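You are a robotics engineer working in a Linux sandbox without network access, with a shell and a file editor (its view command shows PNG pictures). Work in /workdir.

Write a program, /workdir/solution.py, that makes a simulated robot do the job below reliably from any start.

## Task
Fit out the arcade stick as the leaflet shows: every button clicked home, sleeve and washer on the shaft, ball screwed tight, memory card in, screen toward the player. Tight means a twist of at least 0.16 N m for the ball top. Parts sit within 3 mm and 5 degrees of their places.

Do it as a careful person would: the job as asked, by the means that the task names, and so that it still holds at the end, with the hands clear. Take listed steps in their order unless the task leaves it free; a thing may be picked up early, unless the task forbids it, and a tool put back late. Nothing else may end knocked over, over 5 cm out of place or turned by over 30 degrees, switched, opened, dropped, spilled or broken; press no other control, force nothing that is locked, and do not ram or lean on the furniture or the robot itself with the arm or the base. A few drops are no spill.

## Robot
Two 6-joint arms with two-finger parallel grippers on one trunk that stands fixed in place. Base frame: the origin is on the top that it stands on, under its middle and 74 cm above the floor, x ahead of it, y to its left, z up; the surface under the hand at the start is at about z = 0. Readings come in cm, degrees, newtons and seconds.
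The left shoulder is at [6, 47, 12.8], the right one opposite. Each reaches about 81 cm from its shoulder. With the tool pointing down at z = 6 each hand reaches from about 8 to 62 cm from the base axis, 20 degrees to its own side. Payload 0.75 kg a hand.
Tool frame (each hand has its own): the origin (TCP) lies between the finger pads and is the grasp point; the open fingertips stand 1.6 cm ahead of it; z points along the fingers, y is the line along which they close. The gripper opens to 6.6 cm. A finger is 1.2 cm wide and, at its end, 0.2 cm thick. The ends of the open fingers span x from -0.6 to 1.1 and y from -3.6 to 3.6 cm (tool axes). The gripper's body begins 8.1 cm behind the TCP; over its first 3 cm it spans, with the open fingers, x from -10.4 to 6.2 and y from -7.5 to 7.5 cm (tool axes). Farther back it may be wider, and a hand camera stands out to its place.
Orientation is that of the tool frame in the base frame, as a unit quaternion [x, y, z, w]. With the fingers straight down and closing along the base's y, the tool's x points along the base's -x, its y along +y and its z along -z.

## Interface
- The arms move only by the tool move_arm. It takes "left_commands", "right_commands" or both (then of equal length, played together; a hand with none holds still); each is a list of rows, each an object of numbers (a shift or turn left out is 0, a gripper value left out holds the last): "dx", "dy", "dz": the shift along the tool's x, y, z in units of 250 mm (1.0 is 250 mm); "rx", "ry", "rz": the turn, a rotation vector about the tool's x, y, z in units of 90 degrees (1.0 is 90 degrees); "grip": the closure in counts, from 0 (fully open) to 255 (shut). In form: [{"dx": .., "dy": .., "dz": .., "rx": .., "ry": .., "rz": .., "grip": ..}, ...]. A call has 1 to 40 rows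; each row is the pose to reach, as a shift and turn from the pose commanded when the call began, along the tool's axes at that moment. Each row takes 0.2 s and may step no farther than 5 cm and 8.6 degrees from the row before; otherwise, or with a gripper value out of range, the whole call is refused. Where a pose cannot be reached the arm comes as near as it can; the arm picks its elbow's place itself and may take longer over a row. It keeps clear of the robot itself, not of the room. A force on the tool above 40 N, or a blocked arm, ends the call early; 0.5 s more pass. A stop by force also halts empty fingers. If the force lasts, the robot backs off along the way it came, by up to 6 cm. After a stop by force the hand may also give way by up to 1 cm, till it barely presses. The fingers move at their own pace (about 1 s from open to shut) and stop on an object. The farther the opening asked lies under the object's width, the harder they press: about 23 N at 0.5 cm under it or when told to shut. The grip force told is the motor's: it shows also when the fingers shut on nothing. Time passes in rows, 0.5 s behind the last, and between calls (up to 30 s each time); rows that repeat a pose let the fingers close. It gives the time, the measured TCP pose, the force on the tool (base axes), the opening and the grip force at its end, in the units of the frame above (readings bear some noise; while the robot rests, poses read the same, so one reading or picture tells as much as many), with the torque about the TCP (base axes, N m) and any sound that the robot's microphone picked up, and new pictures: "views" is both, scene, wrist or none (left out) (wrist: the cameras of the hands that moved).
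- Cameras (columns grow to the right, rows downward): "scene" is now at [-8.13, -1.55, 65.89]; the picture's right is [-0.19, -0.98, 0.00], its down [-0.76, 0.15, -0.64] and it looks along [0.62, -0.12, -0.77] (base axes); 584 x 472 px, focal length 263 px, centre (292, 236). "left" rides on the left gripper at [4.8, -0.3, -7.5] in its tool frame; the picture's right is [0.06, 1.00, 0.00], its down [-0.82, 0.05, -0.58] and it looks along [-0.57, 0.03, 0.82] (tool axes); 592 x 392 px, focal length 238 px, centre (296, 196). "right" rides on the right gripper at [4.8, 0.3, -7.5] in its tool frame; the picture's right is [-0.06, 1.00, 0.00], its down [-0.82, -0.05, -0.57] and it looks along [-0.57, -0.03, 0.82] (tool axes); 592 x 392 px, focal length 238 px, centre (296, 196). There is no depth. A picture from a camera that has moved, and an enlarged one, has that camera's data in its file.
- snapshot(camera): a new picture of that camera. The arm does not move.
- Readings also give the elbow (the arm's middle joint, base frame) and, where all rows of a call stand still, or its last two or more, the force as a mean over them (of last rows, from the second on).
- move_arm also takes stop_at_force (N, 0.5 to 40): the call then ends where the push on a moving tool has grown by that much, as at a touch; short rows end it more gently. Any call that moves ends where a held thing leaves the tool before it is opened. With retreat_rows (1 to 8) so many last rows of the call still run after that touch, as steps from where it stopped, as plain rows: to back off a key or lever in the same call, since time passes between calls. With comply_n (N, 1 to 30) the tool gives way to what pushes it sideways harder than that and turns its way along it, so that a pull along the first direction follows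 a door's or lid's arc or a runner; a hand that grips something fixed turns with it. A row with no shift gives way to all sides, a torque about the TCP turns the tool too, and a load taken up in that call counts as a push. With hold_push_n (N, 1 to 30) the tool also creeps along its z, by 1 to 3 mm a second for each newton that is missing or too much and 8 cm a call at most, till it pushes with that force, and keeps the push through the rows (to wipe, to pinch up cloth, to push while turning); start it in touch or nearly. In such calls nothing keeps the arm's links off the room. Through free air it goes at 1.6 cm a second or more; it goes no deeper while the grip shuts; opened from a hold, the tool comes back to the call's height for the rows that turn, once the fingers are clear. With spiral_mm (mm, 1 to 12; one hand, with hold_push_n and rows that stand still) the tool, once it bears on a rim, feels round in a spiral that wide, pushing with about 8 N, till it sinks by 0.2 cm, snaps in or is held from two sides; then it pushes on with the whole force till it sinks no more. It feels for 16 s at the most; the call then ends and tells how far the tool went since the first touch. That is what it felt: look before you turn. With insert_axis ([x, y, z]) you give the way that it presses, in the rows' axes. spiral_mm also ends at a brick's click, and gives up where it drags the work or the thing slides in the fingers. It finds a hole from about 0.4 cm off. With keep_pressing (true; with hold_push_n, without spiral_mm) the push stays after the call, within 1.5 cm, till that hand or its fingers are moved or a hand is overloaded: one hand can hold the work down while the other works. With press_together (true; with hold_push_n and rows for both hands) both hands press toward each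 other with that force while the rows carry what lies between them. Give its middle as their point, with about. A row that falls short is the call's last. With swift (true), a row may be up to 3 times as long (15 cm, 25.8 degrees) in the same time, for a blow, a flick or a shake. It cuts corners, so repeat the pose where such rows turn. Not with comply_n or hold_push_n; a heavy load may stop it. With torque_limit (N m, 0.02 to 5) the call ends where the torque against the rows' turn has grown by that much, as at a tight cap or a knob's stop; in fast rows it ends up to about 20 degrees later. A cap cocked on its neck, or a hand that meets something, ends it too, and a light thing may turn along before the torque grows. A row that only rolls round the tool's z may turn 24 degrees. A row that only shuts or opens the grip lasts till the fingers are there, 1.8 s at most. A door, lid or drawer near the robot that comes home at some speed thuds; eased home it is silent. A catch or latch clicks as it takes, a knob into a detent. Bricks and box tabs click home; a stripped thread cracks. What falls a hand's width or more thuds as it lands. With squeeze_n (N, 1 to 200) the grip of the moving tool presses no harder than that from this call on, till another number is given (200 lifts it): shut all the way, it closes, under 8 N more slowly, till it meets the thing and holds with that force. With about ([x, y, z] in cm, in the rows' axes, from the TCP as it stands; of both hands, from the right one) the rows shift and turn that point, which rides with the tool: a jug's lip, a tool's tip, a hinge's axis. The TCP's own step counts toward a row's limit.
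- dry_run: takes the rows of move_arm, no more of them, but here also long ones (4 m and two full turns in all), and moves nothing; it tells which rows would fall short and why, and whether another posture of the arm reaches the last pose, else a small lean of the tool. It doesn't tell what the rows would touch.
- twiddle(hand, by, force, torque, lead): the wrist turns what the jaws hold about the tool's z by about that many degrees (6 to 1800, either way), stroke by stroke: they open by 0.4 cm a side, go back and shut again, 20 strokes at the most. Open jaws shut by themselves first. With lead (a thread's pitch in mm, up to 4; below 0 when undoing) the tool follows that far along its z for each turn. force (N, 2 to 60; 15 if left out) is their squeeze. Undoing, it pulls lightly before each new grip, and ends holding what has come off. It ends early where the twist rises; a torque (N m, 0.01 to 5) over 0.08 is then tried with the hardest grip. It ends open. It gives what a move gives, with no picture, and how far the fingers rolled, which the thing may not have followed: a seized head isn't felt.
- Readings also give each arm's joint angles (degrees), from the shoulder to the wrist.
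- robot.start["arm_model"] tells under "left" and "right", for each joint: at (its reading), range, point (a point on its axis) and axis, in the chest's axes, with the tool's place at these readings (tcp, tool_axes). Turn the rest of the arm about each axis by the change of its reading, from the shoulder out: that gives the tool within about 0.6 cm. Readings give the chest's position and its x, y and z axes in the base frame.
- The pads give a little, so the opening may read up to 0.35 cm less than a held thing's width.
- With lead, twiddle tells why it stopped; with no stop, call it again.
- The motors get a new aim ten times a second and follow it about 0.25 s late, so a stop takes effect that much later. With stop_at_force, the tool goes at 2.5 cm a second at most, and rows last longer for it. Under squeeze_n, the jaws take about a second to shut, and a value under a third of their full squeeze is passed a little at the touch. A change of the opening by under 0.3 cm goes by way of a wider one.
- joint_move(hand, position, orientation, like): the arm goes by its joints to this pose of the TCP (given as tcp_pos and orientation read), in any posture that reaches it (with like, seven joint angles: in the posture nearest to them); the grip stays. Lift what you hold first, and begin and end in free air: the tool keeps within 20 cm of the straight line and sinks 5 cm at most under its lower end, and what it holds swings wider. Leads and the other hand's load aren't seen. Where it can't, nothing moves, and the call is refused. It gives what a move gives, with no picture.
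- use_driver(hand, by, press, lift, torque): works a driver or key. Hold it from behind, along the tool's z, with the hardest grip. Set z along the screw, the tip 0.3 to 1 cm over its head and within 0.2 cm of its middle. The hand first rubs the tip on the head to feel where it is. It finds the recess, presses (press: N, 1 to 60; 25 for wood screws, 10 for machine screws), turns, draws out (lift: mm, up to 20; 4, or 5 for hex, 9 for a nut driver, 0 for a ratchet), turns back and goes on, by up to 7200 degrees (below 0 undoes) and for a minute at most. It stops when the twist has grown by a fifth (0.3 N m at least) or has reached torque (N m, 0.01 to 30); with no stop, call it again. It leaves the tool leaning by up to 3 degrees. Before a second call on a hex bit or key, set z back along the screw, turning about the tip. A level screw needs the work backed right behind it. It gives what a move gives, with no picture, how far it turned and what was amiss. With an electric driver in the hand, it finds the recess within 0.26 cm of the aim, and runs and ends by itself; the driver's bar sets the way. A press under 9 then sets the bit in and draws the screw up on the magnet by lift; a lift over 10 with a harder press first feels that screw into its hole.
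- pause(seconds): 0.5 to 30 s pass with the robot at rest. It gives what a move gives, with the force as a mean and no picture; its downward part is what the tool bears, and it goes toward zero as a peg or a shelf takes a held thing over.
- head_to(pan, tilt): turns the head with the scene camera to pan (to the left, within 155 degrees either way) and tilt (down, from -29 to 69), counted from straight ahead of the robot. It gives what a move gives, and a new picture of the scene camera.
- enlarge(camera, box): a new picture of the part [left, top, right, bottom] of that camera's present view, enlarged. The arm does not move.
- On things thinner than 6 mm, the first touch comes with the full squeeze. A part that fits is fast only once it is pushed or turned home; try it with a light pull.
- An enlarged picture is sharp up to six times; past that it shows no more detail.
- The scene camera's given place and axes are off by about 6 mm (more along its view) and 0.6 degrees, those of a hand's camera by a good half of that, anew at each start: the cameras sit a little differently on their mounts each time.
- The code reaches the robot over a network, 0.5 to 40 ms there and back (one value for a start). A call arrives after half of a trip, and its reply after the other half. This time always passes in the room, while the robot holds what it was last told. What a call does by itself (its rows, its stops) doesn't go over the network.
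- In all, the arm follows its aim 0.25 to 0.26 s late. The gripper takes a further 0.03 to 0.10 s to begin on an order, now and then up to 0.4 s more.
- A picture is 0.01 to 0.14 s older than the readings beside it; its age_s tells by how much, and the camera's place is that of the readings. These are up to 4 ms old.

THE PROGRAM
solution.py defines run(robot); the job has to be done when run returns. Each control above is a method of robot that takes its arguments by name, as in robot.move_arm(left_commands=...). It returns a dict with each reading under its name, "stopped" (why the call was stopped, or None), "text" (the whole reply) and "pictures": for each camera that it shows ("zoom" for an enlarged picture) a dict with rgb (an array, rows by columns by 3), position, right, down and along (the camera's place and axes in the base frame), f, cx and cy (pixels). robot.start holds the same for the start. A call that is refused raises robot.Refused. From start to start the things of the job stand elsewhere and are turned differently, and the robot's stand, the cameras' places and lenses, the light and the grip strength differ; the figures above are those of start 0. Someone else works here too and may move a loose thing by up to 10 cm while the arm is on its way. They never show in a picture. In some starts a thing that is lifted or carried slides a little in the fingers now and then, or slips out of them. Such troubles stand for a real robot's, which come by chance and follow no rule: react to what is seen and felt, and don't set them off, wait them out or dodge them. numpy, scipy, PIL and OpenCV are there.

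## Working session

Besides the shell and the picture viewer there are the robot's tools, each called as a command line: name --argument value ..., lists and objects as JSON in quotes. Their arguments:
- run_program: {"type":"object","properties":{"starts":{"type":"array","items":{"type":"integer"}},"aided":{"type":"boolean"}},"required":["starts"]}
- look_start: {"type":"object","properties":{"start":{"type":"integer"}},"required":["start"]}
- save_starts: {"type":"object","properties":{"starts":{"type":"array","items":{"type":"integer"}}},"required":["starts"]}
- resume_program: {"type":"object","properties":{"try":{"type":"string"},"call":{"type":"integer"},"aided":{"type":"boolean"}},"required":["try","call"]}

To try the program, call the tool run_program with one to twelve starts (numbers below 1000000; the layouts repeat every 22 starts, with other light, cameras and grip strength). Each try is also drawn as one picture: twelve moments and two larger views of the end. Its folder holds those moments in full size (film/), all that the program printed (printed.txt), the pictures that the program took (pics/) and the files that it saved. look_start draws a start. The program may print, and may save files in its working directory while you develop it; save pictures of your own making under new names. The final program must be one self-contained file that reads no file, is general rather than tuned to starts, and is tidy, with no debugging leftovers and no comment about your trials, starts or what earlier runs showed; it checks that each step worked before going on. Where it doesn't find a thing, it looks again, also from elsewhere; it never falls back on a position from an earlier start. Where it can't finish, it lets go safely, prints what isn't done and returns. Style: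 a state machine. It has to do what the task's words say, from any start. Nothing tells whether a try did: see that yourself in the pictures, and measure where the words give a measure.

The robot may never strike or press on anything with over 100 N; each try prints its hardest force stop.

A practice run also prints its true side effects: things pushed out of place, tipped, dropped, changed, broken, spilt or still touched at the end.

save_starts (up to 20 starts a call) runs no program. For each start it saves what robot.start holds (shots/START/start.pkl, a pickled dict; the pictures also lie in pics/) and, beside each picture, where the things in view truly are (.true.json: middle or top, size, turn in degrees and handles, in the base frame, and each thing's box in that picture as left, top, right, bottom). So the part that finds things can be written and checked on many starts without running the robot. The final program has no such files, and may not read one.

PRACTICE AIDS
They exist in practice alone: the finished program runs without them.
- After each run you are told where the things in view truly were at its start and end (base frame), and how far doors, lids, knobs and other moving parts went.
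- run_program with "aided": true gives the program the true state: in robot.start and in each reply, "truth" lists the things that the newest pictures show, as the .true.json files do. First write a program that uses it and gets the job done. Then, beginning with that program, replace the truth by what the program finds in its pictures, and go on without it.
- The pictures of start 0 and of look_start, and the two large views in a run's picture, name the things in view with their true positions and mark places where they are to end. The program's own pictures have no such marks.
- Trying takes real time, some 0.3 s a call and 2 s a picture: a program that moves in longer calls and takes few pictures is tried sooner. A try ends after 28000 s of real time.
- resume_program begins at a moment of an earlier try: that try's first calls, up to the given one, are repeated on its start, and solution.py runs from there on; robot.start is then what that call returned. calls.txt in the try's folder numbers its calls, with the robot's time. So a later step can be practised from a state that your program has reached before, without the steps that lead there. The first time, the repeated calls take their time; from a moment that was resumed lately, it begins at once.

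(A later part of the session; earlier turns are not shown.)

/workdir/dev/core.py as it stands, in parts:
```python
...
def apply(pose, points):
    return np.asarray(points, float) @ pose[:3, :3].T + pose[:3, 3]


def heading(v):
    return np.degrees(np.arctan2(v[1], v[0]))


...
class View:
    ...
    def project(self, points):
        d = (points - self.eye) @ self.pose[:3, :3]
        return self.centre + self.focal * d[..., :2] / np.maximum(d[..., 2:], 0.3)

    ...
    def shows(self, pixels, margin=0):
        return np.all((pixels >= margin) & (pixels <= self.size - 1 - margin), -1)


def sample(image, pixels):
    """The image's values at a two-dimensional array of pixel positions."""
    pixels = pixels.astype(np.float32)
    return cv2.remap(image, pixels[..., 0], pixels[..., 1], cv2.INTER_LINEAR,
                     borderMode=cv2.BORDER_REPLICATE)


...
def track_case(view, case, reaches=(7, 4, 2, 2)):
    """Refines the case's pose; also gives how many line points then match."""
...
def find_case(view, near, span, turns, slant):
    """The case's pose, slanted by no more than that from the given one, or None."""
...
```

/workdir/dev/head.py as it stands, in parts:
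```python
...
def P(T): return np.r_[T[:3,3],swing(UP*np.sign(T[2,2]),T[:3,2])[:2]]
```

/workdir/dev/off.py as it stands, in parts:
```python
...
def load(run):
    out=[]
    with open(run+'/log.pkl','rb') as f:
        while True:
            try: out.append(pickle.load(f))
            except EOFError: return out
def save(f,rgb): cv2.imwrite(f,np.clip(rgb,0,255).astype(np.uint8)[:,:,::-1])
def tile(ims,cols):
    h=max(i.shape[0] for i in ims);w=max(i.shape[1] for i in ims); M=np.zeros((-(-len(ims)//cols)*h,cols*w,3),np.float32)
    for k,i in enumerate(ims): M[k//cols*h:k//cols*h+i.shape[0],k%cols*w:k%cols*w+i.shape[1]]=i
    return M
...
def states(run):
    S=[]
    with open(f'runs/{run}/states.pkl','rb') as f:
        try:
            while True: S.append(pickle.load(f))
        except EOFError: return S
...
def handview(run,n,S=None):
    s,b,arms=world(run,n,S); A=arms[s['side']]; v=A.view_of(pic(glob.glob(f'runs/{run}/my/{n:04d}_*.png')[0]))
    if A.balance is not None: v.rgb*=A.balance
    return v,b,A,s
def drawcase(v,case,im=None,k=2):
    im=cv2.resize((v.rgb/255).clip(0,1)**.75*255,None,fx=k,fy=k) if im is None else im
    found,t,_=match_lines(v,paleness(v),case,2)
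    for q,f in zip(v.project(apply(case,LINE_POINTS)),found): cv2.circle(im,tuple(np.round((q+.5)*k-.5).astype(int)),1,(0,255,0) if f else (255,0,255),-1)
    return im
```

```bash
cd /workdir && cat dev/head.py build.sh resume.py py notes.sh brief.py; cat dev/off.py dev/ed.py 2>/dev/null; ls . dev runs | head -150
```

```text
import pickle, json, os, time
np.set_printoptions(suppress=True,linewidth=200,precision=2)
class Log:
    def __init__(s, robot):
        s._r=robot; s.start=robot.start; s.Refused=robot.Refused; s.n=0
        s.f=open('log.pkl','wb'); s._put('start',{},robot.start)
        global LOG; LOG=s
    def _put(s,name,kw,r):
        d={k:v for k,v in r.items() if k!='pictures'}
        d['pictures']={c:{k:v for k,v in p.items() if k!='rgb'} for c,p in (r.get('pictures') or {}).items()}
        s.truth=r.get('truth') or getattr(s,'truth',[])
        pickle.dump((s.n,name,kw,d),s.f); s.f.flush()
        os.makedirs('my',exist_ok=True)
        for c,p in (r.get('pictures') or {}).items():
            cv2.imwrite(f'my/{s.n:04d}_{c}.png',p['rgb'][:,:,::-1],[cv2.IMWRITE_PNG_COMPRESSION,1])
            json.dump({k:np.asarray(v).tolist() for k,v in p.items() if k!='rgb'},open(f'my/{s.n:04d}_{c}.json','w'))
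    def __getattr__(s,name):
        def call(**kw):
            try:
                r=getattr(s._r,name)(**kw)
            except s.Refused as e:
                s.n+=1; s._put(name,kw,{'refused':str(e),'text':''}); raise
            s.n+=1; s._put(name,kw,r); return r
        return call
_nf=open('notes.txt','w')
def note(*a): print(LOG.n,*a,file=_nf,flush=True)
def tru(A,part): return [(t['centre'],t['yaw'],t.get('tilt')) for t in LOG.truth if part.name in t['name']]
def keep_held(A,hold,part): pickle.dump((A.mount,hold,A.opening,part.name),open(f'my/{LOG.n:04d}.pkl','wb'))
_cf=open('states.pkl','wb')
def checkpoint(j,state):
    b=j.bench
    pickle.dump(dict(n=LOG.n,state=state.name,part=j.part.name,side=j.arm.side,hold=j.hold,case=b.case,leaflet=b.leaflet,holder=b.holder,loose={p.name:T for p,T in b.loose.items()},fitted=[p.name for p in b.fitted],
      plan=j.plan and (j.plan.tool,j.plan.opening,j.plan.pose),job={k:v for k,v in j.__dict__.items() if isinstance(v,(bool,int,float,np.ndarray))},
      arms={a.side:{k:getattr(a,k) for k in ('offsets','calibrated','balance','mount','given_mount','command','q','shoulder','opening')} for a in j.arms}),_cf); _cf.flush()
def P(T): return np.r_[T[:3,3],swing(UP*np.sign(T[2,2]),T[:3,2])[:2]]
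#!/bin/bash
# build.sh dev [tail.py] : development build with logging; build.sh : the plain build (lines marked #dev are left out)
cd /workdir; cat src/*.py > dev/core.py
if [ -n "$1" ]; then shift; cp dev/core.py solution.py; printf '\n\n' >> solution.py; cat dev/head.py "$@" >> solution.py; else grep -v '#dev' dev/core.py > solution.py; fi
python3 -m py_compile solution.py
python3 dev/lint.py
#!/usr/bin/env python3
"""resume.py RUN CALL [tail.py]: builds a development solution.py that goes on from the last state begun at or before that call"""
import sys,pickle,base64,subprocess
run,n=sys.argv[1],int(sys.argv[2]); S=[]
with open(f'runs/{run}/states.pkl','rb') as f:
    try:
        while True: S.append(pickle.load(f))
    except EOFError: pass
s=[x for x in S if x['n']<=n][-1]; s=[x for x in S if x['n']==s['n'] and x['part']==s['part']][0]; print('call',s['n'],s['state'],s['part'])
open('/tmp/resume_tail.py','w').write(f'''
SAVED=pickle.loads(__import__('base64').b64decode({base64.b64encode(pickle.dumps(s))!r}))
def restore(robot):
    s=SAVED; N={{p.name:p for p in STEPS}}
    def init(a,robot,side): a.robot,a.side,a.sounds=robot,side,''; a.__dict__.update(s['arms'][side]); a.read(robot.start)
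    Arm.__init__=init; j=Job(robot); b=j.bench
    b.case,b.leaflet,b.holder=s['case'],s['leaflet'],s['holder']; b.loose={{N[k]:T for k,T in s['loose'].items()}}; b.fitted=[N[k] for k in s['fitted']]
    j.part,j.hold,j.arm=N[s['part']],s['hold'],j.arms[s['side']=='right']; j.__dict__.update(s.get('job',{{}}))
    if s.get('plan'): j.plan=Plan(0,j.arm,*s['plan'])
    return j
def go(j):
    j.prepare=lambda:State[SAVED['state']]; j.run()
def run(robot):
    robot=Log(robot); robot.start=robot.pause(seconds=0.5); go(restore(robot))
''')
subprocess.run(['./build.sh','dev','/tmp/resume_tail.py',*sys.argv[3:]])
#!/bin/bash
cd /workdir; cat src/*.py > dev/core.py; PYTHONPATH=/workdir/dev:$PYTHONPATH exec python3 "$@"
#!/bin/bash
# notes.sh RUN FROM TO [grep pattern]
awk -v a=$2 -v b=$3 '$1>=a && $1<=b' /workdir/runs/$1/notes.txt | grep -E "${4:-.}" | sed -E 's/ +/ /g; s/\[ /[/g; s/, /,/g' | cut -c1-${W:-170}
#!/usr/bin/env python3
"""one line per part: the states gone through"""
import sys,glob,re
for pat in sys.argv[1:]:
  for r in sorted(glob.glob(f'runs/{pat}*')):
    print(r); cur=None; out=[]
    for l in open(r+'/notes.txt'):
        m=re.match(r'(\d+) == (\w+) (.*) (left|right) ([\d.]+)',l)
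        if m:
            if m[3]!=cur: cur=m[3]; out.append([f'  {m[1]} {cur.split()[0]}:'])
            out[-1].append(m[2].lower()+('(L)' if m[4]=='left' and m[2]!='CHOOSE' else ''))
        elif '!!' in l: out[-1].append('!!'+l.split('blocked')[1].strip()[:60])
    plain=0
    for o in out:
        s=' '.join(x for x in o[1:] if x!='choose'); s=re.sub(r'(\b\S+)( \1(?= |$))+',lambda m:f'{m[1]}*{m[0].count(" ")+1}',s)
        if s.replace('prepare survey calibrate ','') in ('grasp carry insert press check','grasp carry insert check','examine grasp carry insert press check'): plain+=1
        else: print(o[0],s[:400])
    print('  plain:',plain)
"""offline helpers"""
import sys, json, pickle, glob, os, time
sys.path.insert(0,'/workdir/dev')
from core import *
import core
np.set_printoptions(suppress=True,precision=2,linewidth=220)
def pic(f):
    p=json.load(open(f[:-4]+'.json')); p['rgb']=cv2.imread(f)[:,:,::-1].copy(); return p
def load(run):
    out=[]
    with open(run+'/log.pkl','rb') as f:
        while True:
            try: out.append(pickle.load(f))
            except EOFError: return out
def save(f,rgb): cv2.imwrite(f,np.clip(rgb,0,255).astype(np.uint8)[:,:,::-1])
def tile(ims,cols):
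    h=max(i.shape[0] for i in ims);w=max(i.shape[1] for i in ims); M=np.zeros((-(-len(ims)//cols)*h,cols*w,3),np.float32)
    for k,i in enumerate(ims): M[k//cols*h:k//cols*h+i.shape[0],k%cols*w:k%cols*w+i.shape[1]]=i
    return M
def truths(run):
    T={}
    for n,_,_,r in load(run):
        for t in r.get('truth',[]):
            k=t['name'].replace('large ','').replace('small ','').replace(' button','').replace('shaft ','').replace('dust ','').replace('memory card','card').replace(' top','').replace('arcade stick ','')
            if k=='leaflet' and abs(t['centre'][1])>35: continue
            T.setdefault(k,t)
    return T
core.note=print
def draw(v,part,pose,im=None,col=(255,255,0)):
    im=v.rgb.copy() if im is None else im
    for q in v.project(outline(v,part,pose)[0]): cv2.circle(im,tuple(np.round(q).astype(int)),1,col,-1)
    return im
PARTS={p.name:p for p in STEPS}
def heldview(run,n):
    mount,hold,op,name=pickle.load(open(f'{run}/my/{n:04d}.pkl','rb')); v=View.of(pic(f'{run}/my/{n:04d}_zoom.png')); v.pose=mount
    return v,PARTS[name],hold,op
def heldim(run,n):
    v,part,hold,op=heldview(run,n); im=draw(v,part,hold)
    for q in v.project(finger_edges(op)[0][::3]): cv2.circle(im,tuple(np.round(q).astype(int)),1,(0,255,255),-1)
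    return im
def moves(run):
    last={}
    for n,name,kw,r in load(run):
        for t in r.get('truth',[]):
            k=t['name']
            if k=='leaflet' or 'centre' not in t: continue
            x=np.r_[t['centre'],t.get('tilt',0)/30]
            if k in last and np.abs(x-last[k][1]).max()>0.15: print(' ',k,last[k][0],'->',n,last[k][1][:3],x[:3],t.get('tilt'))
            last[k]=(n,x)
def states(run):
    S=[]
    with open(f'runs/{run}/states.pkl','rb') as f:
        try:
            while True: S.append(pickle.load(f))
        except EOFError: return S
core.P=lambda T: np.r_[T[:3,3],swing(UP*np.sign(T[2,2]),T[:3,2])[:2]]; P=core.P; core.tru=lambda *a:''
def world(run,n,S=None):
    """bench and arms as known when the state containing call n began"""
    s=[x for x in (S or states(run)) if x['n']<n][-1]; b=Bench(); arms={}
    b.case,b.leaflet,b.holder=s['case'],s['leaflet'],s['holder']; b.loose={PARTS[k]:T for k,T in s['loose'].items()}; b.fitted=[PARTS[k] for k in s['fitted']]
    for side,d in s['arms'].items(): a=arms[side]=Arm.__new__(Arm); a.side=side; a.__dict__.update(d)
    return s,b,arms
def handview(run,n,S=None):
    s,b,arms=world(run,n,S); A=arms[s['side']]; v=A.view_of(pic(glob.glob(f'runs/{run}/my/{n:04d}_*.png')[0]))
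    if A.balance is not None: v.rgb*=A.balance
    return v,b,A,s
def drawcase(v,case,im=None,k=2):
    im=cv2.resize((v.rgb/255).clip(0,1)**.75*255,None,fx=k,fy=k) if im is None else im
    found,t,_=match_lines(v,paleness(v),case,2)
    for q,f in zip(v.project(apply(case,LINE_POINTS)),found): cv2.circle(im,tuple(np.round((q+.5)*k-.5).astype(int)),1,(0,255,0) if f else (255,0,255),-1)
    return im
def sub(f,a,b,n=1):
    import glob
    f=glob.glob(f'/workdir/src/{f}*')[0] if f[0].isdigit() else f
    s=open(f).read(); assert a in s,(f,a); open(f,'w').write(s.replace(a,b,n))
def between(f,a,b,new):
    import glob
    f=glob.glob(f'/workdir/src/{f}*')[0]
    s=open(f).read(); i=s.index(a); j=s.index(b,i+1); open(f,'w').write(s[:i]+new+s[j:])
.:
__pycache__
brief.py
build.sh
dev
mont.py
notes.sh
pics
py
resume.py
runs
shots
solution.py
src
start0

dev:
__pycache__
chk_survey.py
core.py
ed.py
fingerfit.py
head.py
lagfit.py
lib0.py
lint.py
off.py
profilefit.py
surveys.pkl
t1.py
t10.py
t2.py
t3.py
t4.py
t5.py
t6.py
t7.py
t8.py
t9.py
vis0.py
x0.py

runs:
002_start0
003_start22
003_start3
003_start31
003_start9
004_start1
005_start10
005_start2
006_start10
007_start0
007_start1
007_start10
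007_start2
007_start3
007_start4
007_start5
007_start6
007_start7
007_start8
007_start9
008_start3
009_start0
009_start1
009_start5
009_start7
010_start5
011_start7
012_start7
013_start7
014_start1
014_start5
014_start7
015_start0
016_start0
017_start5
017_start7
018_start5
019_start5
020_start9
021_start3
021_start5
022_start5
023_start5
024_start1
024_start3
024_start5
024_start7
025_start5
```

```bash
cd /workdir && cat dev/t7.py; cat dev/t10.py; nproc; free -g
```

```text
def roll(A,by,pace,opening=None,**o):
    n=int(abs(by)/pace)+1
    A.send([turn('z',a) for a in np.linspace(0,by,n+1)[1:]],opening,**o)
    if A.reply['stopped']: A.command=A.q.copy()
    else: A.command[5]+=by
def run(robot):
    robot=Log(robot); L,A,bench,eyes=setup(robot); part=BALL
    hold=take(robot,A,bench,eyes,part,lambda p:p.tool[2,2]<-0.999); del bench.loose[part]
    plan=cheapest(fittings(bench,A,part,hold))
    yaw=heading((inv(bench.case)@plan.pose)[:,0]); entry=top=3.5
    goal=lambda z:bench.case@shift(*part.seat[:2],z)@turn('z',yaw)@inv(hold)
    at=lambda:P(inv(bench.case@shift(*part.seat[:2]))@A.pose@hold)
    tq=lambda:A.reply['right_ft_torque']
    travel(bench,A,goal(top+2.5),part,hold); v=eyes.hand_view(A); eyes.update_case(v); hold=eyes.held(A,v,part,hold)[0]; A.glide(goal(top+0.6))
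    v=eyes.hand_view(A); eyes.update_case(v); hold=inhand(A,eyes,part,hold,v)
    A.aim(hold[:3,3],apply(goal(entry),hold[:3,3]),0.055); note('aimed',at(),tru(A,part))
    A.lower(hold[:3,3],apply(goal(entry-0.45),hold[:3,3])[2]); note('lowered',at(),A.force,txt(A),tru(A,part))
    for k in range(14):
        if k in (1,2):
            for j in range(2): roll(A,100,23); note('mid',A.force,tq())
        roll(A,150-A.command[5],12 if k==0 else 23,torque_limit=0.12); stop=A.reply['stopped']
        note('rolled',k,at(),A.force,tq(),A.q[5]-A.command[5],txt(A),tru(A,part),A.reply['clock'])
        if stop or abs(tq()[2])>0.14: break
        A.grip(4.6); roll(A,-150-A.command[5],23)
        v=eyes.hand_view(A); eyes.update_case(v); ball,share=refine(v,BALL,bench.seat(BALL)@shift(z=0.35),[0.03,0.03,0.4,.01,.01,.01])
        rel=inv(A.pose)@ball; note('ball',P(inv(bench.case@shift(*SHAFT))@ball),share,'in tool',P(rel),tru(A,part))
        G=A.pose; G[:3,3]=BALL.middle(ball)+0.5*UP
        if norm((G-A.pose)[:2,3])>0.1 or abs((G-A.pose)[2,3])>0.3: A.glide(G); note('recentred',P(inv(A.pose)@ball))
        A.grip(0,squeeze_n=8); note('grip',A.opening,A.reply['right_grasp_force'],A.force,tq())
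    A.grip(4.6); roll(A,-60-A.command[5],23); A.grip(0,squeeze_n=200); note('grip',A.opening,A.reply['right_grasp_force'],A.force,tq())
    for k in range(30):
        roll(A,1 if k<10 else 2 if k<20 else 6,1); v=eyes.hand_view(A) if k%4==0 else 0
        note('tight',k,round(A.q[5],1),round(A.q[5]-A.command[5],2),tq(),txt(A),tru(A,part),[(t['centre'],t['yaw']) for t in A.reply.get('truth',[]) if 'case' in t['name']])
    A.grip(4.6); A.glide(shift(z=5)@A.pose); eyes.hand_view(A)
def go(j):
    A=j.arm; part=j.part; clear,close,free=INSERTIONS[part.kind]
    for k in range(10):
        nudge=apply(turn('z',k*137),[0.12*(k>0),0,0])
        A.glide(j.tool_at(clear+0.6)); j.look_at_work(True); A.glide(j.tool_at(close+0.5,nudge),0.3)
        foot=j.hold[:3,3]; target=apply(j.tool_at(close,nudge),foot)
        r=A.lower(foot,target[2]-0.35); note('T lowered',nudge[:2],j.at(),A.force,tru(A,part))
        for radius in (0.08,0.14,0.2):
            if j.at()[2]<close-0.25: break
            A.follow([A.joints(j.tool_at(close-0.4,nudge+p)) for p in [*ring(radius,0,10),*ring(radius,0,10)[:2],np.zeros(3)]])
            note('T   circle',radius,j.at(),A.force,tru(A,part))
    A.glide(j.tool_at(clear+3))
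2
               total        used        free      shared  buff/cache   available
Mem:               3           0           3           0           0           3
Swap:              0           0           0
```

```bash
cd /workdir && ./brief.py 024; ./notes.sh 024_start7 300 380 | head -40; ls runs/024_start7/my/*left.png | head -20
```

```text
runs/024_start1
  47 white: grasp*2 carry insert press check
  284 memory: examine survey examine grasp carry insert press check
  333 sleeve: calibrate(L)*2 grasp(L) carry(L) insert(L) check(L)
  398 ball: examine grasp put_down examine grasp carry insert thread screw
  plain: 8
runs/024_start3
  263 memory: examine survey examine calibrate(L)*2 grasp(L) put_down(L) examine(L) grasp carry insert press check
  352 sleeve: survey grasp carry insert*2 check
  393 washer: grasp carry insert*2 check
  427 ball: examine grasp put_down examine grasp carry insert thread carry insert thread carry insert thread screw
  plain: 8
runs/024_start5
  237 orange: grasp survey grasp carry insert press check
  316 sleeve: grasp carry insert*2 check
  355 washer: calibrate(L) grasp(L) carry(L) insert(L)*10 put_down(L) grasp carry insert*10 put_down grasp carry insert*2 check
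  561 ball: examine grasp carry insert thread carry insert thread carry insert thread carry insert thread screw
  plain: 8
runs/024_start7
  232 orange: grasp carry insert carry insert press check
  320 sleeve: survey calibrate(L) survey(L) calibrate(L) survey(L) calibrate(L) survey(L) calibrate(L) survey(L) calibrate(L) survey(L) calibrate(L) survey(L) calibrate(L) survey(L) calibrate(L) survey(L) calibrate(L) survey(L) calibrate(L) survey(L) calibrate(L) survey(L) calibrate(L) finish(L)
  plain: 8
300 aimed [-0.05 0.04 0.76 0.36 -0.67] [0. 0. 0.]
301 lowered [0.07 -0.01 -0.38 -0.43 -1.7 ] [-1. 0.2 -0.8] [([34.1,-11.1,8.3],-91.0,1)]
302 down 2.43 -0.25 [2.9 2.5 -0.1]
303 down 1.94 0.02 [-0.5 -1.3 -0.9]
304 down 1.46 0.08 [0.3 -0.3 -2. ]
305 down 0.97 -0.13 [-1.2 0.7 -1.8]
306 down 0.49 -0.15 [-2.3 -0.9 -1.9]
307 down 0.0 -0.17 [-0.8 -0.8 -1.5]
308 in [0.04 0.05 -3.5 0.13 0.04] [-0.8 -0.8 -1.5] [([34.1,-11.1,5.2],-91.0,1)]
310 == PRESS memory card right 400.1
312 over_seat [-0.02 -0.03 -0.17 -0.5 -0.9 ] 0.88
314 press [-0.03 -0.01 0.3 ] [0.8 2. 0.3] 
315 press [0.06 0.06 0.04] [1.3 2.6 1.7] 
316 press [0.08 0.09 -0.23] [0.9 1.4 3.5] 
317 press [0.1 0.11 -0.24] [0.8 0.3 10.9] 
318 == CHECK memory card right 409.6
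320 over_seat [-0.03 0.05 -0.14 0.22 -0.99] 0.61
320 check -0.1418594336107475 [([34.2,-11.0,5.0],-91.0,0)]
320 == CHOOSE sleeve right 410.5
320 == SURVEY sleeve right 410.5
327 survey True {'washer': [22.3,10.3,1.8],'ball t': [37.1,14.0,-0.1],'sleeve': [37.7,7.9,-0.0]}
327 == CHOOSE sleeve right 416.4
327 choose 4.1 left 0.0 [37.89 7.74 2.68 -0. -0. ]
327 == CALIBRATE sleeve left 2.2
333 calib left [0.72 -0. 0.24 -1.71 2.04 -1.19 0.18 0.07 -0.03 0.34 -0.34 -0.02 0.09 0.02] mount [4.78 -0.15 -7.74] res [0.62 0.47 0.54]
333 == SURVEY sleeve left 433.9
340 survey True {'washer': [22.1,10.2,1.8],'ball t': [37.0,13.9,-0.1],'sleeve': [37.6,7.7,-0.0]}
340 == CHOOSE sleeve left 441.0
340 choose 3.3 left 0.0 [37.75 7.57 2.69 -0. -0. ]
340 == CALIBRATE sleeve left 441.0
346 calib left [0.53 0.07 0.2 -1.43 2.18 -1.41 0.09 0.1 -0.03 0.12 -0.28 -0.06 0.08 0.01] mount [4.78 -0.15 -7.75] res [0.71 0.69 0.65]
346 == SURVEY sleeve left 459.1
353 survey True {'washer': [22.5,10.3,1.8],'ball t': [37.3,14.0,-0.0],'sleeve': [37.9,7.9,-0.0]}
353 == CHOOSE sleeve left 466.6
353 choose 3.2 left 0.0 [38.09 7.72 2.69 -0. -0. ]
353 == CALIBRATE sleeve left 466.6
359 calib left [0.7 0.06 0.18 -1.28 2.49 -1.47 -0. 0.06 -0.03 0.12 -0.39 -0.06 0.02 -0.01] mount [4.78 -0.15 -7.76] res [0.79 0.61 0.48]
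359 == SURVEY sleeve left 482.5
366 survey True {'washer': [22.3,10.3,1.8],'ball t': [37.1,14.0,-0.0],'sleeve': [37.7,7.9,-0.0]}
366 == CHOOSE sleeve left 489.9
runs/024_start7/my/0000_left.png
runs/024_start7/my/0329_left.png
runs/024_start7/my/0331_left.png
runs/024_start7/my/0333_left.png
runs/024_start7/my/0342_left.png
runs/024_start7/my/0344_left.png
runs/024_start7/my/0346_left.png
runs/024_start7/my/0355_left.png
runs/024_start7/my/0357_left.png
runs/024_start7/my/0359_left.png
runs/024_start7/my/0368_left.png
runs/024_start7/my/0370_left.png
runs/024_start7/my/0372_left.png
runs/024_start7/my/0381_left.png
runs/024_start7/my/0383_left.png
runs/024_start7/my/0385_left.png
runs/024_start7/my/0394_left.png
runs/024_start7/my/0396_left.png
runs/024_start7/my/0398_left.png
runs/024_start7/my/0407_left.png
```

```bash
cd /workdir && rm -f /tmp/m?.png; cat > /tmp/a.py <<'E'
from off import *
S=states('024_start7'); ims=[]
for n in (342,344):
    v,b,A,s=handview('024_start7',n,S)
    c=find_case(v,b.case,11,range(-21,22,3),12)
    print(P(c),heading(c[:,0]),P(b.case),heading(b.case[:,0]),track_case(v,c)[1])
    ims.append(drawcase(v,c))
save('/tmp/m1.png',tile(ims,1))
E
./py /tmp/a.py
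```

```text
[ 27.61 -13.5    5.22  -0.33  -2.53] -90.94178111677033 [ 27.93 -13.2    5.3    0.     0.  ] -90.7794622840227 259
[ 27.76 -13.48   5.36  -0.8   -2.36] -90.68472390503979 [ 27.93 -13.2    5.3    0.     0.  ] -90.7794622840227 222
```

View /tmp/m1.png

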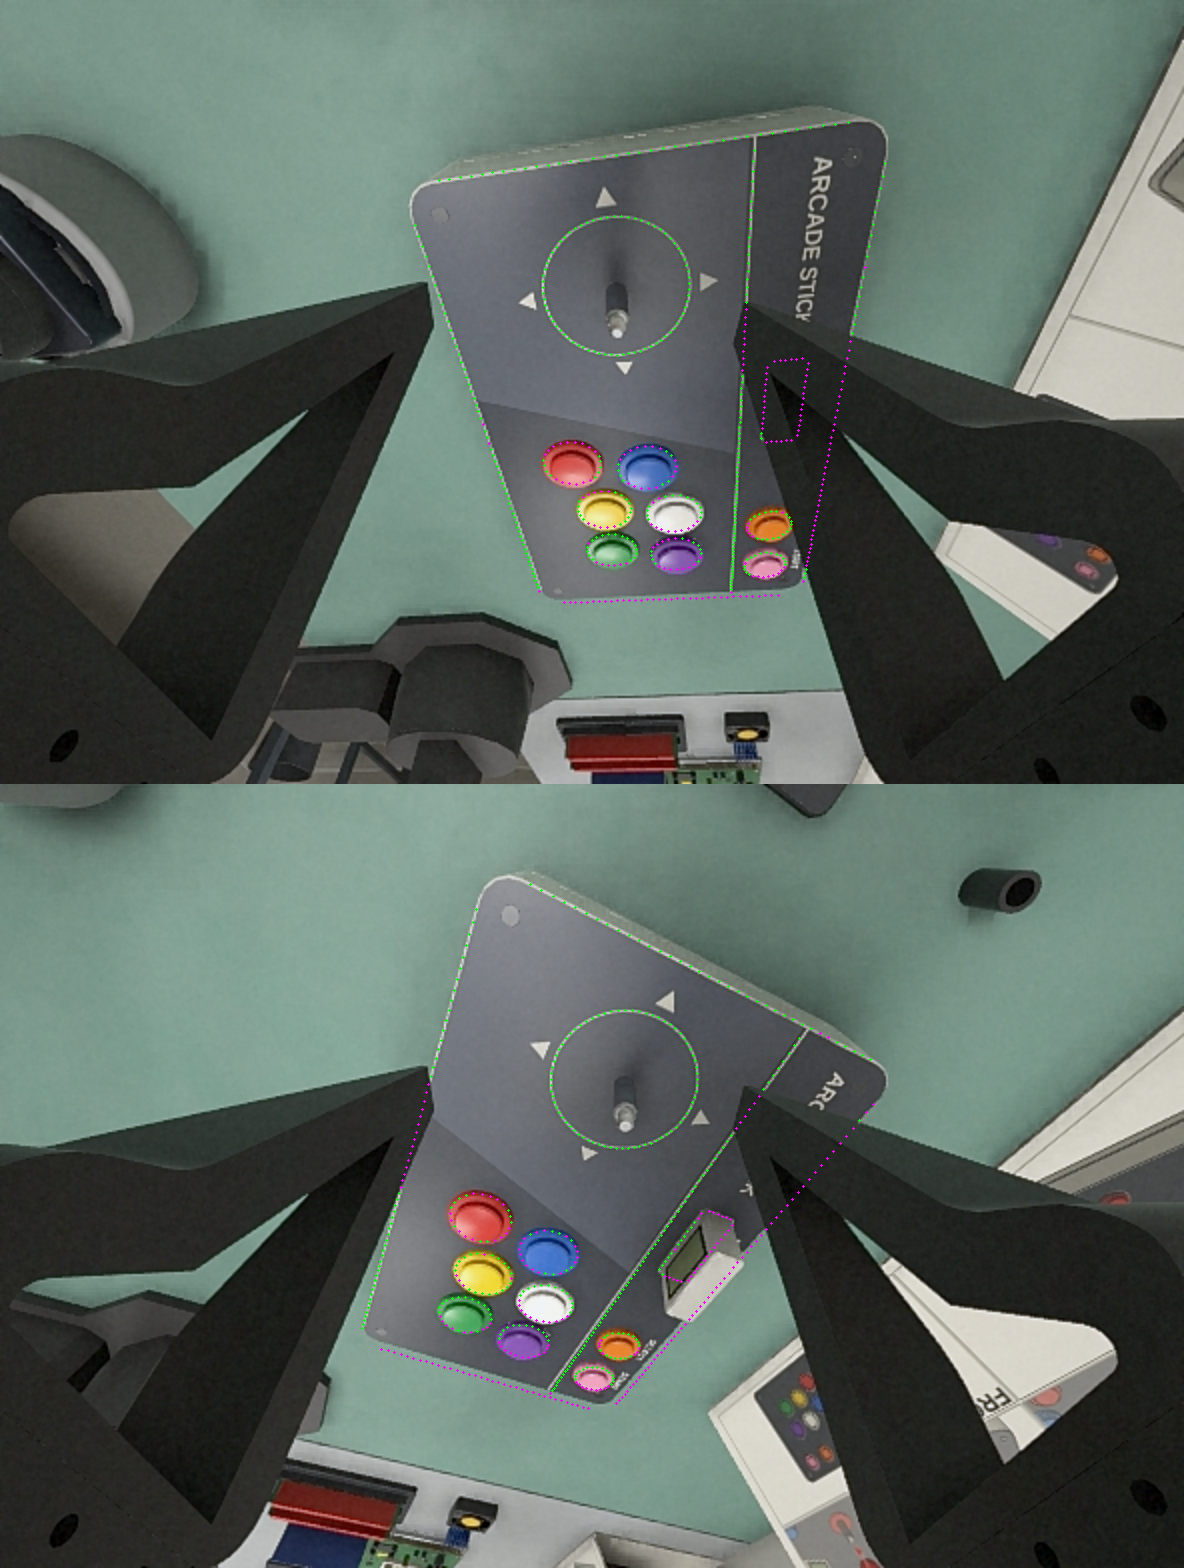

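```bash
cd /workdir && rm -f /tmp/m?.png; cat > /tmp/a.py <<'E'
from off import *
k=45; xs=np.arange(-15,15,1/k); ys=np.arange(10,-10,-1/k); G=np.stack(np.meshgrid(xs,ys,[0.]),-1)[:,:,0]
st=[]
for run in ('024_start7','024_start5','024_start3','024_start1'):
  S=states(run)
  for f in sorted(glob.glob(f'runs/{run}/my/*right.png'))[1:12]:
    n=int(os.path.basename(f)[:4])
    v,b,A,s=handview(run,n,S)
    if s['state'] not in('CALIBRATE','CARRY'): continue
    c=find_case(v,b.case,11,range(-21,22,3),12)
    if c is None: continue
    px=v.project(apply(c,G)); im=sample(v.rgb.mean(2),px); im[~v.shows(px)|(im<45)]=np.nan
    st.append((im/np.nanmedian(im[100:-100,100:-100])*80).astype(np.float32)); print(run,n,track_case(v,c)[1],end='; ')
M=np.nan_to_num(np.nanmedian(st,0)); np.save('/tmp/panel.npy',M); save('/tmp/m1.png',np.dstack([M]*3))
E
./py /tmp/a.py
```

```text
024_start7 9 354; 024_start7 11 405; 024_start7 13 324; 024_start7 24 202; 024_start5 9 345; 024_start5 11 398; 024_start5 13 322; 024_start5 26 180; 024_start3 9 355; 024_start3 11 411; 024_start3 13 344; 024_start3 25 192; 024_start1 9 366; 024_start1 11 398; 024_start1 13 339; 024_start1 26 193; /tmp/a.py:14: RuntimeWarning: All-NaN slice encountered
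  M=np.nan_to_num(np.nanmedian(st,0)); np.save('/tmp/panel.npy',M); save('/tmp/m1.png',np.dstack([M]*3))
```

View /tmp/m1.png

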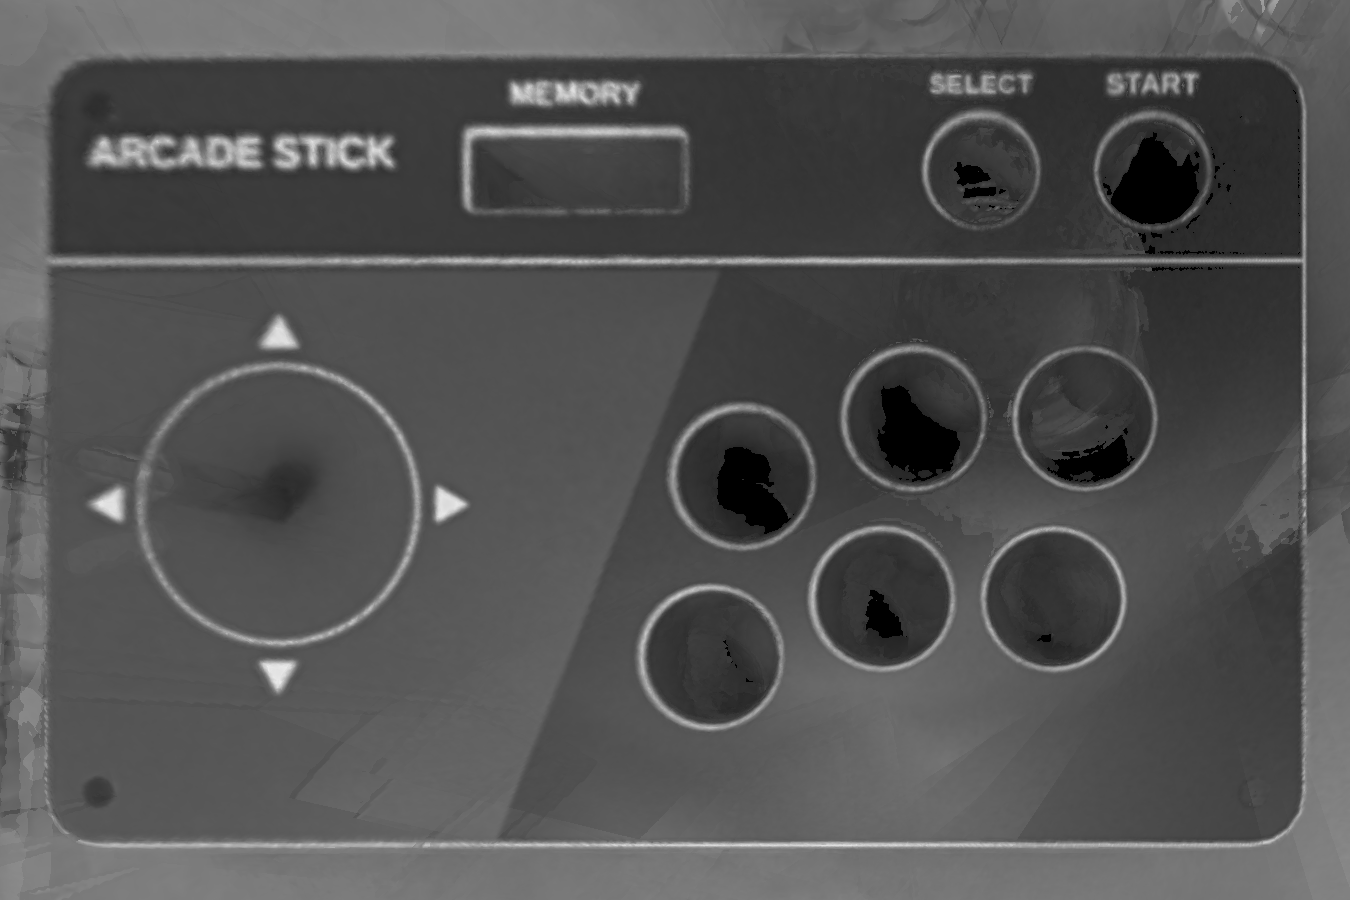

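```bash
cd /workdir && cp dev/core.py dev/core_old.py && cat > /tmp/a.py <<'E'
import numpy as np,cv2
M=np.load('/tmp/panel.npy').astype(np.float32); k=45
def val(x,y): return cv2.remap(M,((np.atleast_2d(x)+15)*k).astype('f4'),((10-np.atleast_2d(y))*k).astype('f4'),1)[0]
t=np.linspace(-.3,.3,121)
def edge(p,n):
    v=val(p[0]+t*n[0],p[1]+t*n[1]); g=np.abs(np.gradient(cv2.GaussianBlur(v[None],(0,0),4)[0])); g[np.abs(t)>.15]=0; return t[g.argmax()]
for a in (0,90,180,270):
    c,s=np.cos(np.radians(a)),np.sin(np.radians(a)); R=np.array([[c,-s],[s,c]]); o=np.array([-8.8,-1.2])
    print(a,[round(3.45+edge(o+R@[3.45,w],R@[1,0]),3) for w in(-.2,0,.2)],[round(w+edge(o+R@[r,sg*w],R@[0,sg]),3) for sg in(1,-1) for r,w in((3.65,.34),(3.8,.26),(3.95,.18))])
print([(y,round(1+(y-4)*.393+edge([1+(y-4)*.393,y],[1,0]),3)) for y in(3,1,-1,-3,-5,-7,-8)])
print([round(-13.9+edge([-13.9,y],[1,0]),3) for y in(-5,-3,0,2,6)],[round(8.7+edge([x,8.7],[0,1]),3) for x in(-10,-5,0,2,6)],[round(-8.7+edge([x,-8.7],[0,1]),3) for x in(-10,-5,0,2,6)],[round(13.9+edge([13.9,y],[1,0]),3) for y in(-5,-3,0,2,6)])
E
python3 /tmp/a.py; grep -n "LINE_POINTS\|find_case\|track_case\|paleness" src/*.py
```

```text
0 [np.float64(3.47), np.float64(3.465), np.float64(3.48)] [np.float64(0.325), np.float64(0.24), np.float64(0.155), np.float64(0.335), np.float64(0.255), np.float64(0.17)]
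90 [np.float64(3.465), np.float64(3.485), np.float64(3.48)] [np.float64(0.35), np.float64(0.33), np.float64(0.175), np.float64(0.32), np.float64(0.235), np.float64(0.15)]
180 [np.float64(3.475), np.float64(3.43), np.float64(3.47)] [np.float64(0.34), np.float64(0.25), np.float64(0.155), np.float64(0.3), np.float64(0.25), np.float64(0.115)]
270 [np.float64(3.48), np.float64(3.495), np.float64(3.515)] [np.float64(0.295), np.float64(0.245), np.float64(0.165), np.float64(0.36), np.float64(0.25), np.float64(0.185)]
[(3, np.float64(0.617)), (1, np.float64(-0.164)), (-1, np.float64(-0.94)), (-3, np.float64(-1.741)), (-5, np.float64(-2.522)), (-7, np.float64(-3.343)), (-8, np.float64(-3.726))]
[np.float64(-13.895), np.float64(-13.925), np.float64(-13.98), np.float64(-13.935), np.float64(-13.985)] [np.float64(8.74), np.float64(8.7), np.float64(8.72), np.float64(8.73), np.float64(8.74)] [np.float64(-8.72), np.float64(-8.825), np.float64(-8.715), np.float64(-8.72), np.float64(-8.81)] [np.float64(13.96), np.float64(13.92), np.float64(13.925), np.float64(13.935), np.float64(13.93)]
src/20_panel.py:39:LINE_POINTS, LINE_TANGENTS = panel_lines()
src/20_panel.py:42:def paleness(view):
src/20_panel.py:48:    points, tangents = apply(case, LINE_POINTS), LINE_TANGENTS @ case[:3, :3].T
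src/20_panel.py:66:def track_case(view, case, reaches=(7, 4, 2, 2)):
src/20_panel.py:68:    pale, misfit = paleness(view), np.zeros(0)
src/20_panel.py:73:        points = apply(case, LINE_POINTS[found])
src/20_panel.py:89:    pale = paleness(view)
src/20_panel.py:99:        cells = ((apply(turn("z", yaw), LINE_POINTS) + 17) / cell).astype(int)
src/20_panel.py:108:def find_case(view, near, span, turns, slant):
src/20_panel.py:110:    fits = [track_case(view, guess, (12, 8, 5, 3, 2, 2)) for guess in search_case(view, near, span, turns)[:3]]
src/20_panel.py:111:    fits.append(track_case(view, near))
src/50_plan.py:145:            seen = view.shows(view.project(apply(bench.case, LINE_POINTS))).mean()
src/60_eyes.py:23:        case = find_case(sharp, shift(*WORK_AREA.mean(0)[:2], PANEL_HEIGHT), 22, range(0, 360, 3), 4)
src/60_eyes.py:54:            case = find_case(view, self.bench.case, 11, range(-21, 22, 3), 12)
src/60_eyes.py:90:        case = find_case(view, self.bench.case, 11, range(-21, 22, 3), 7)
```

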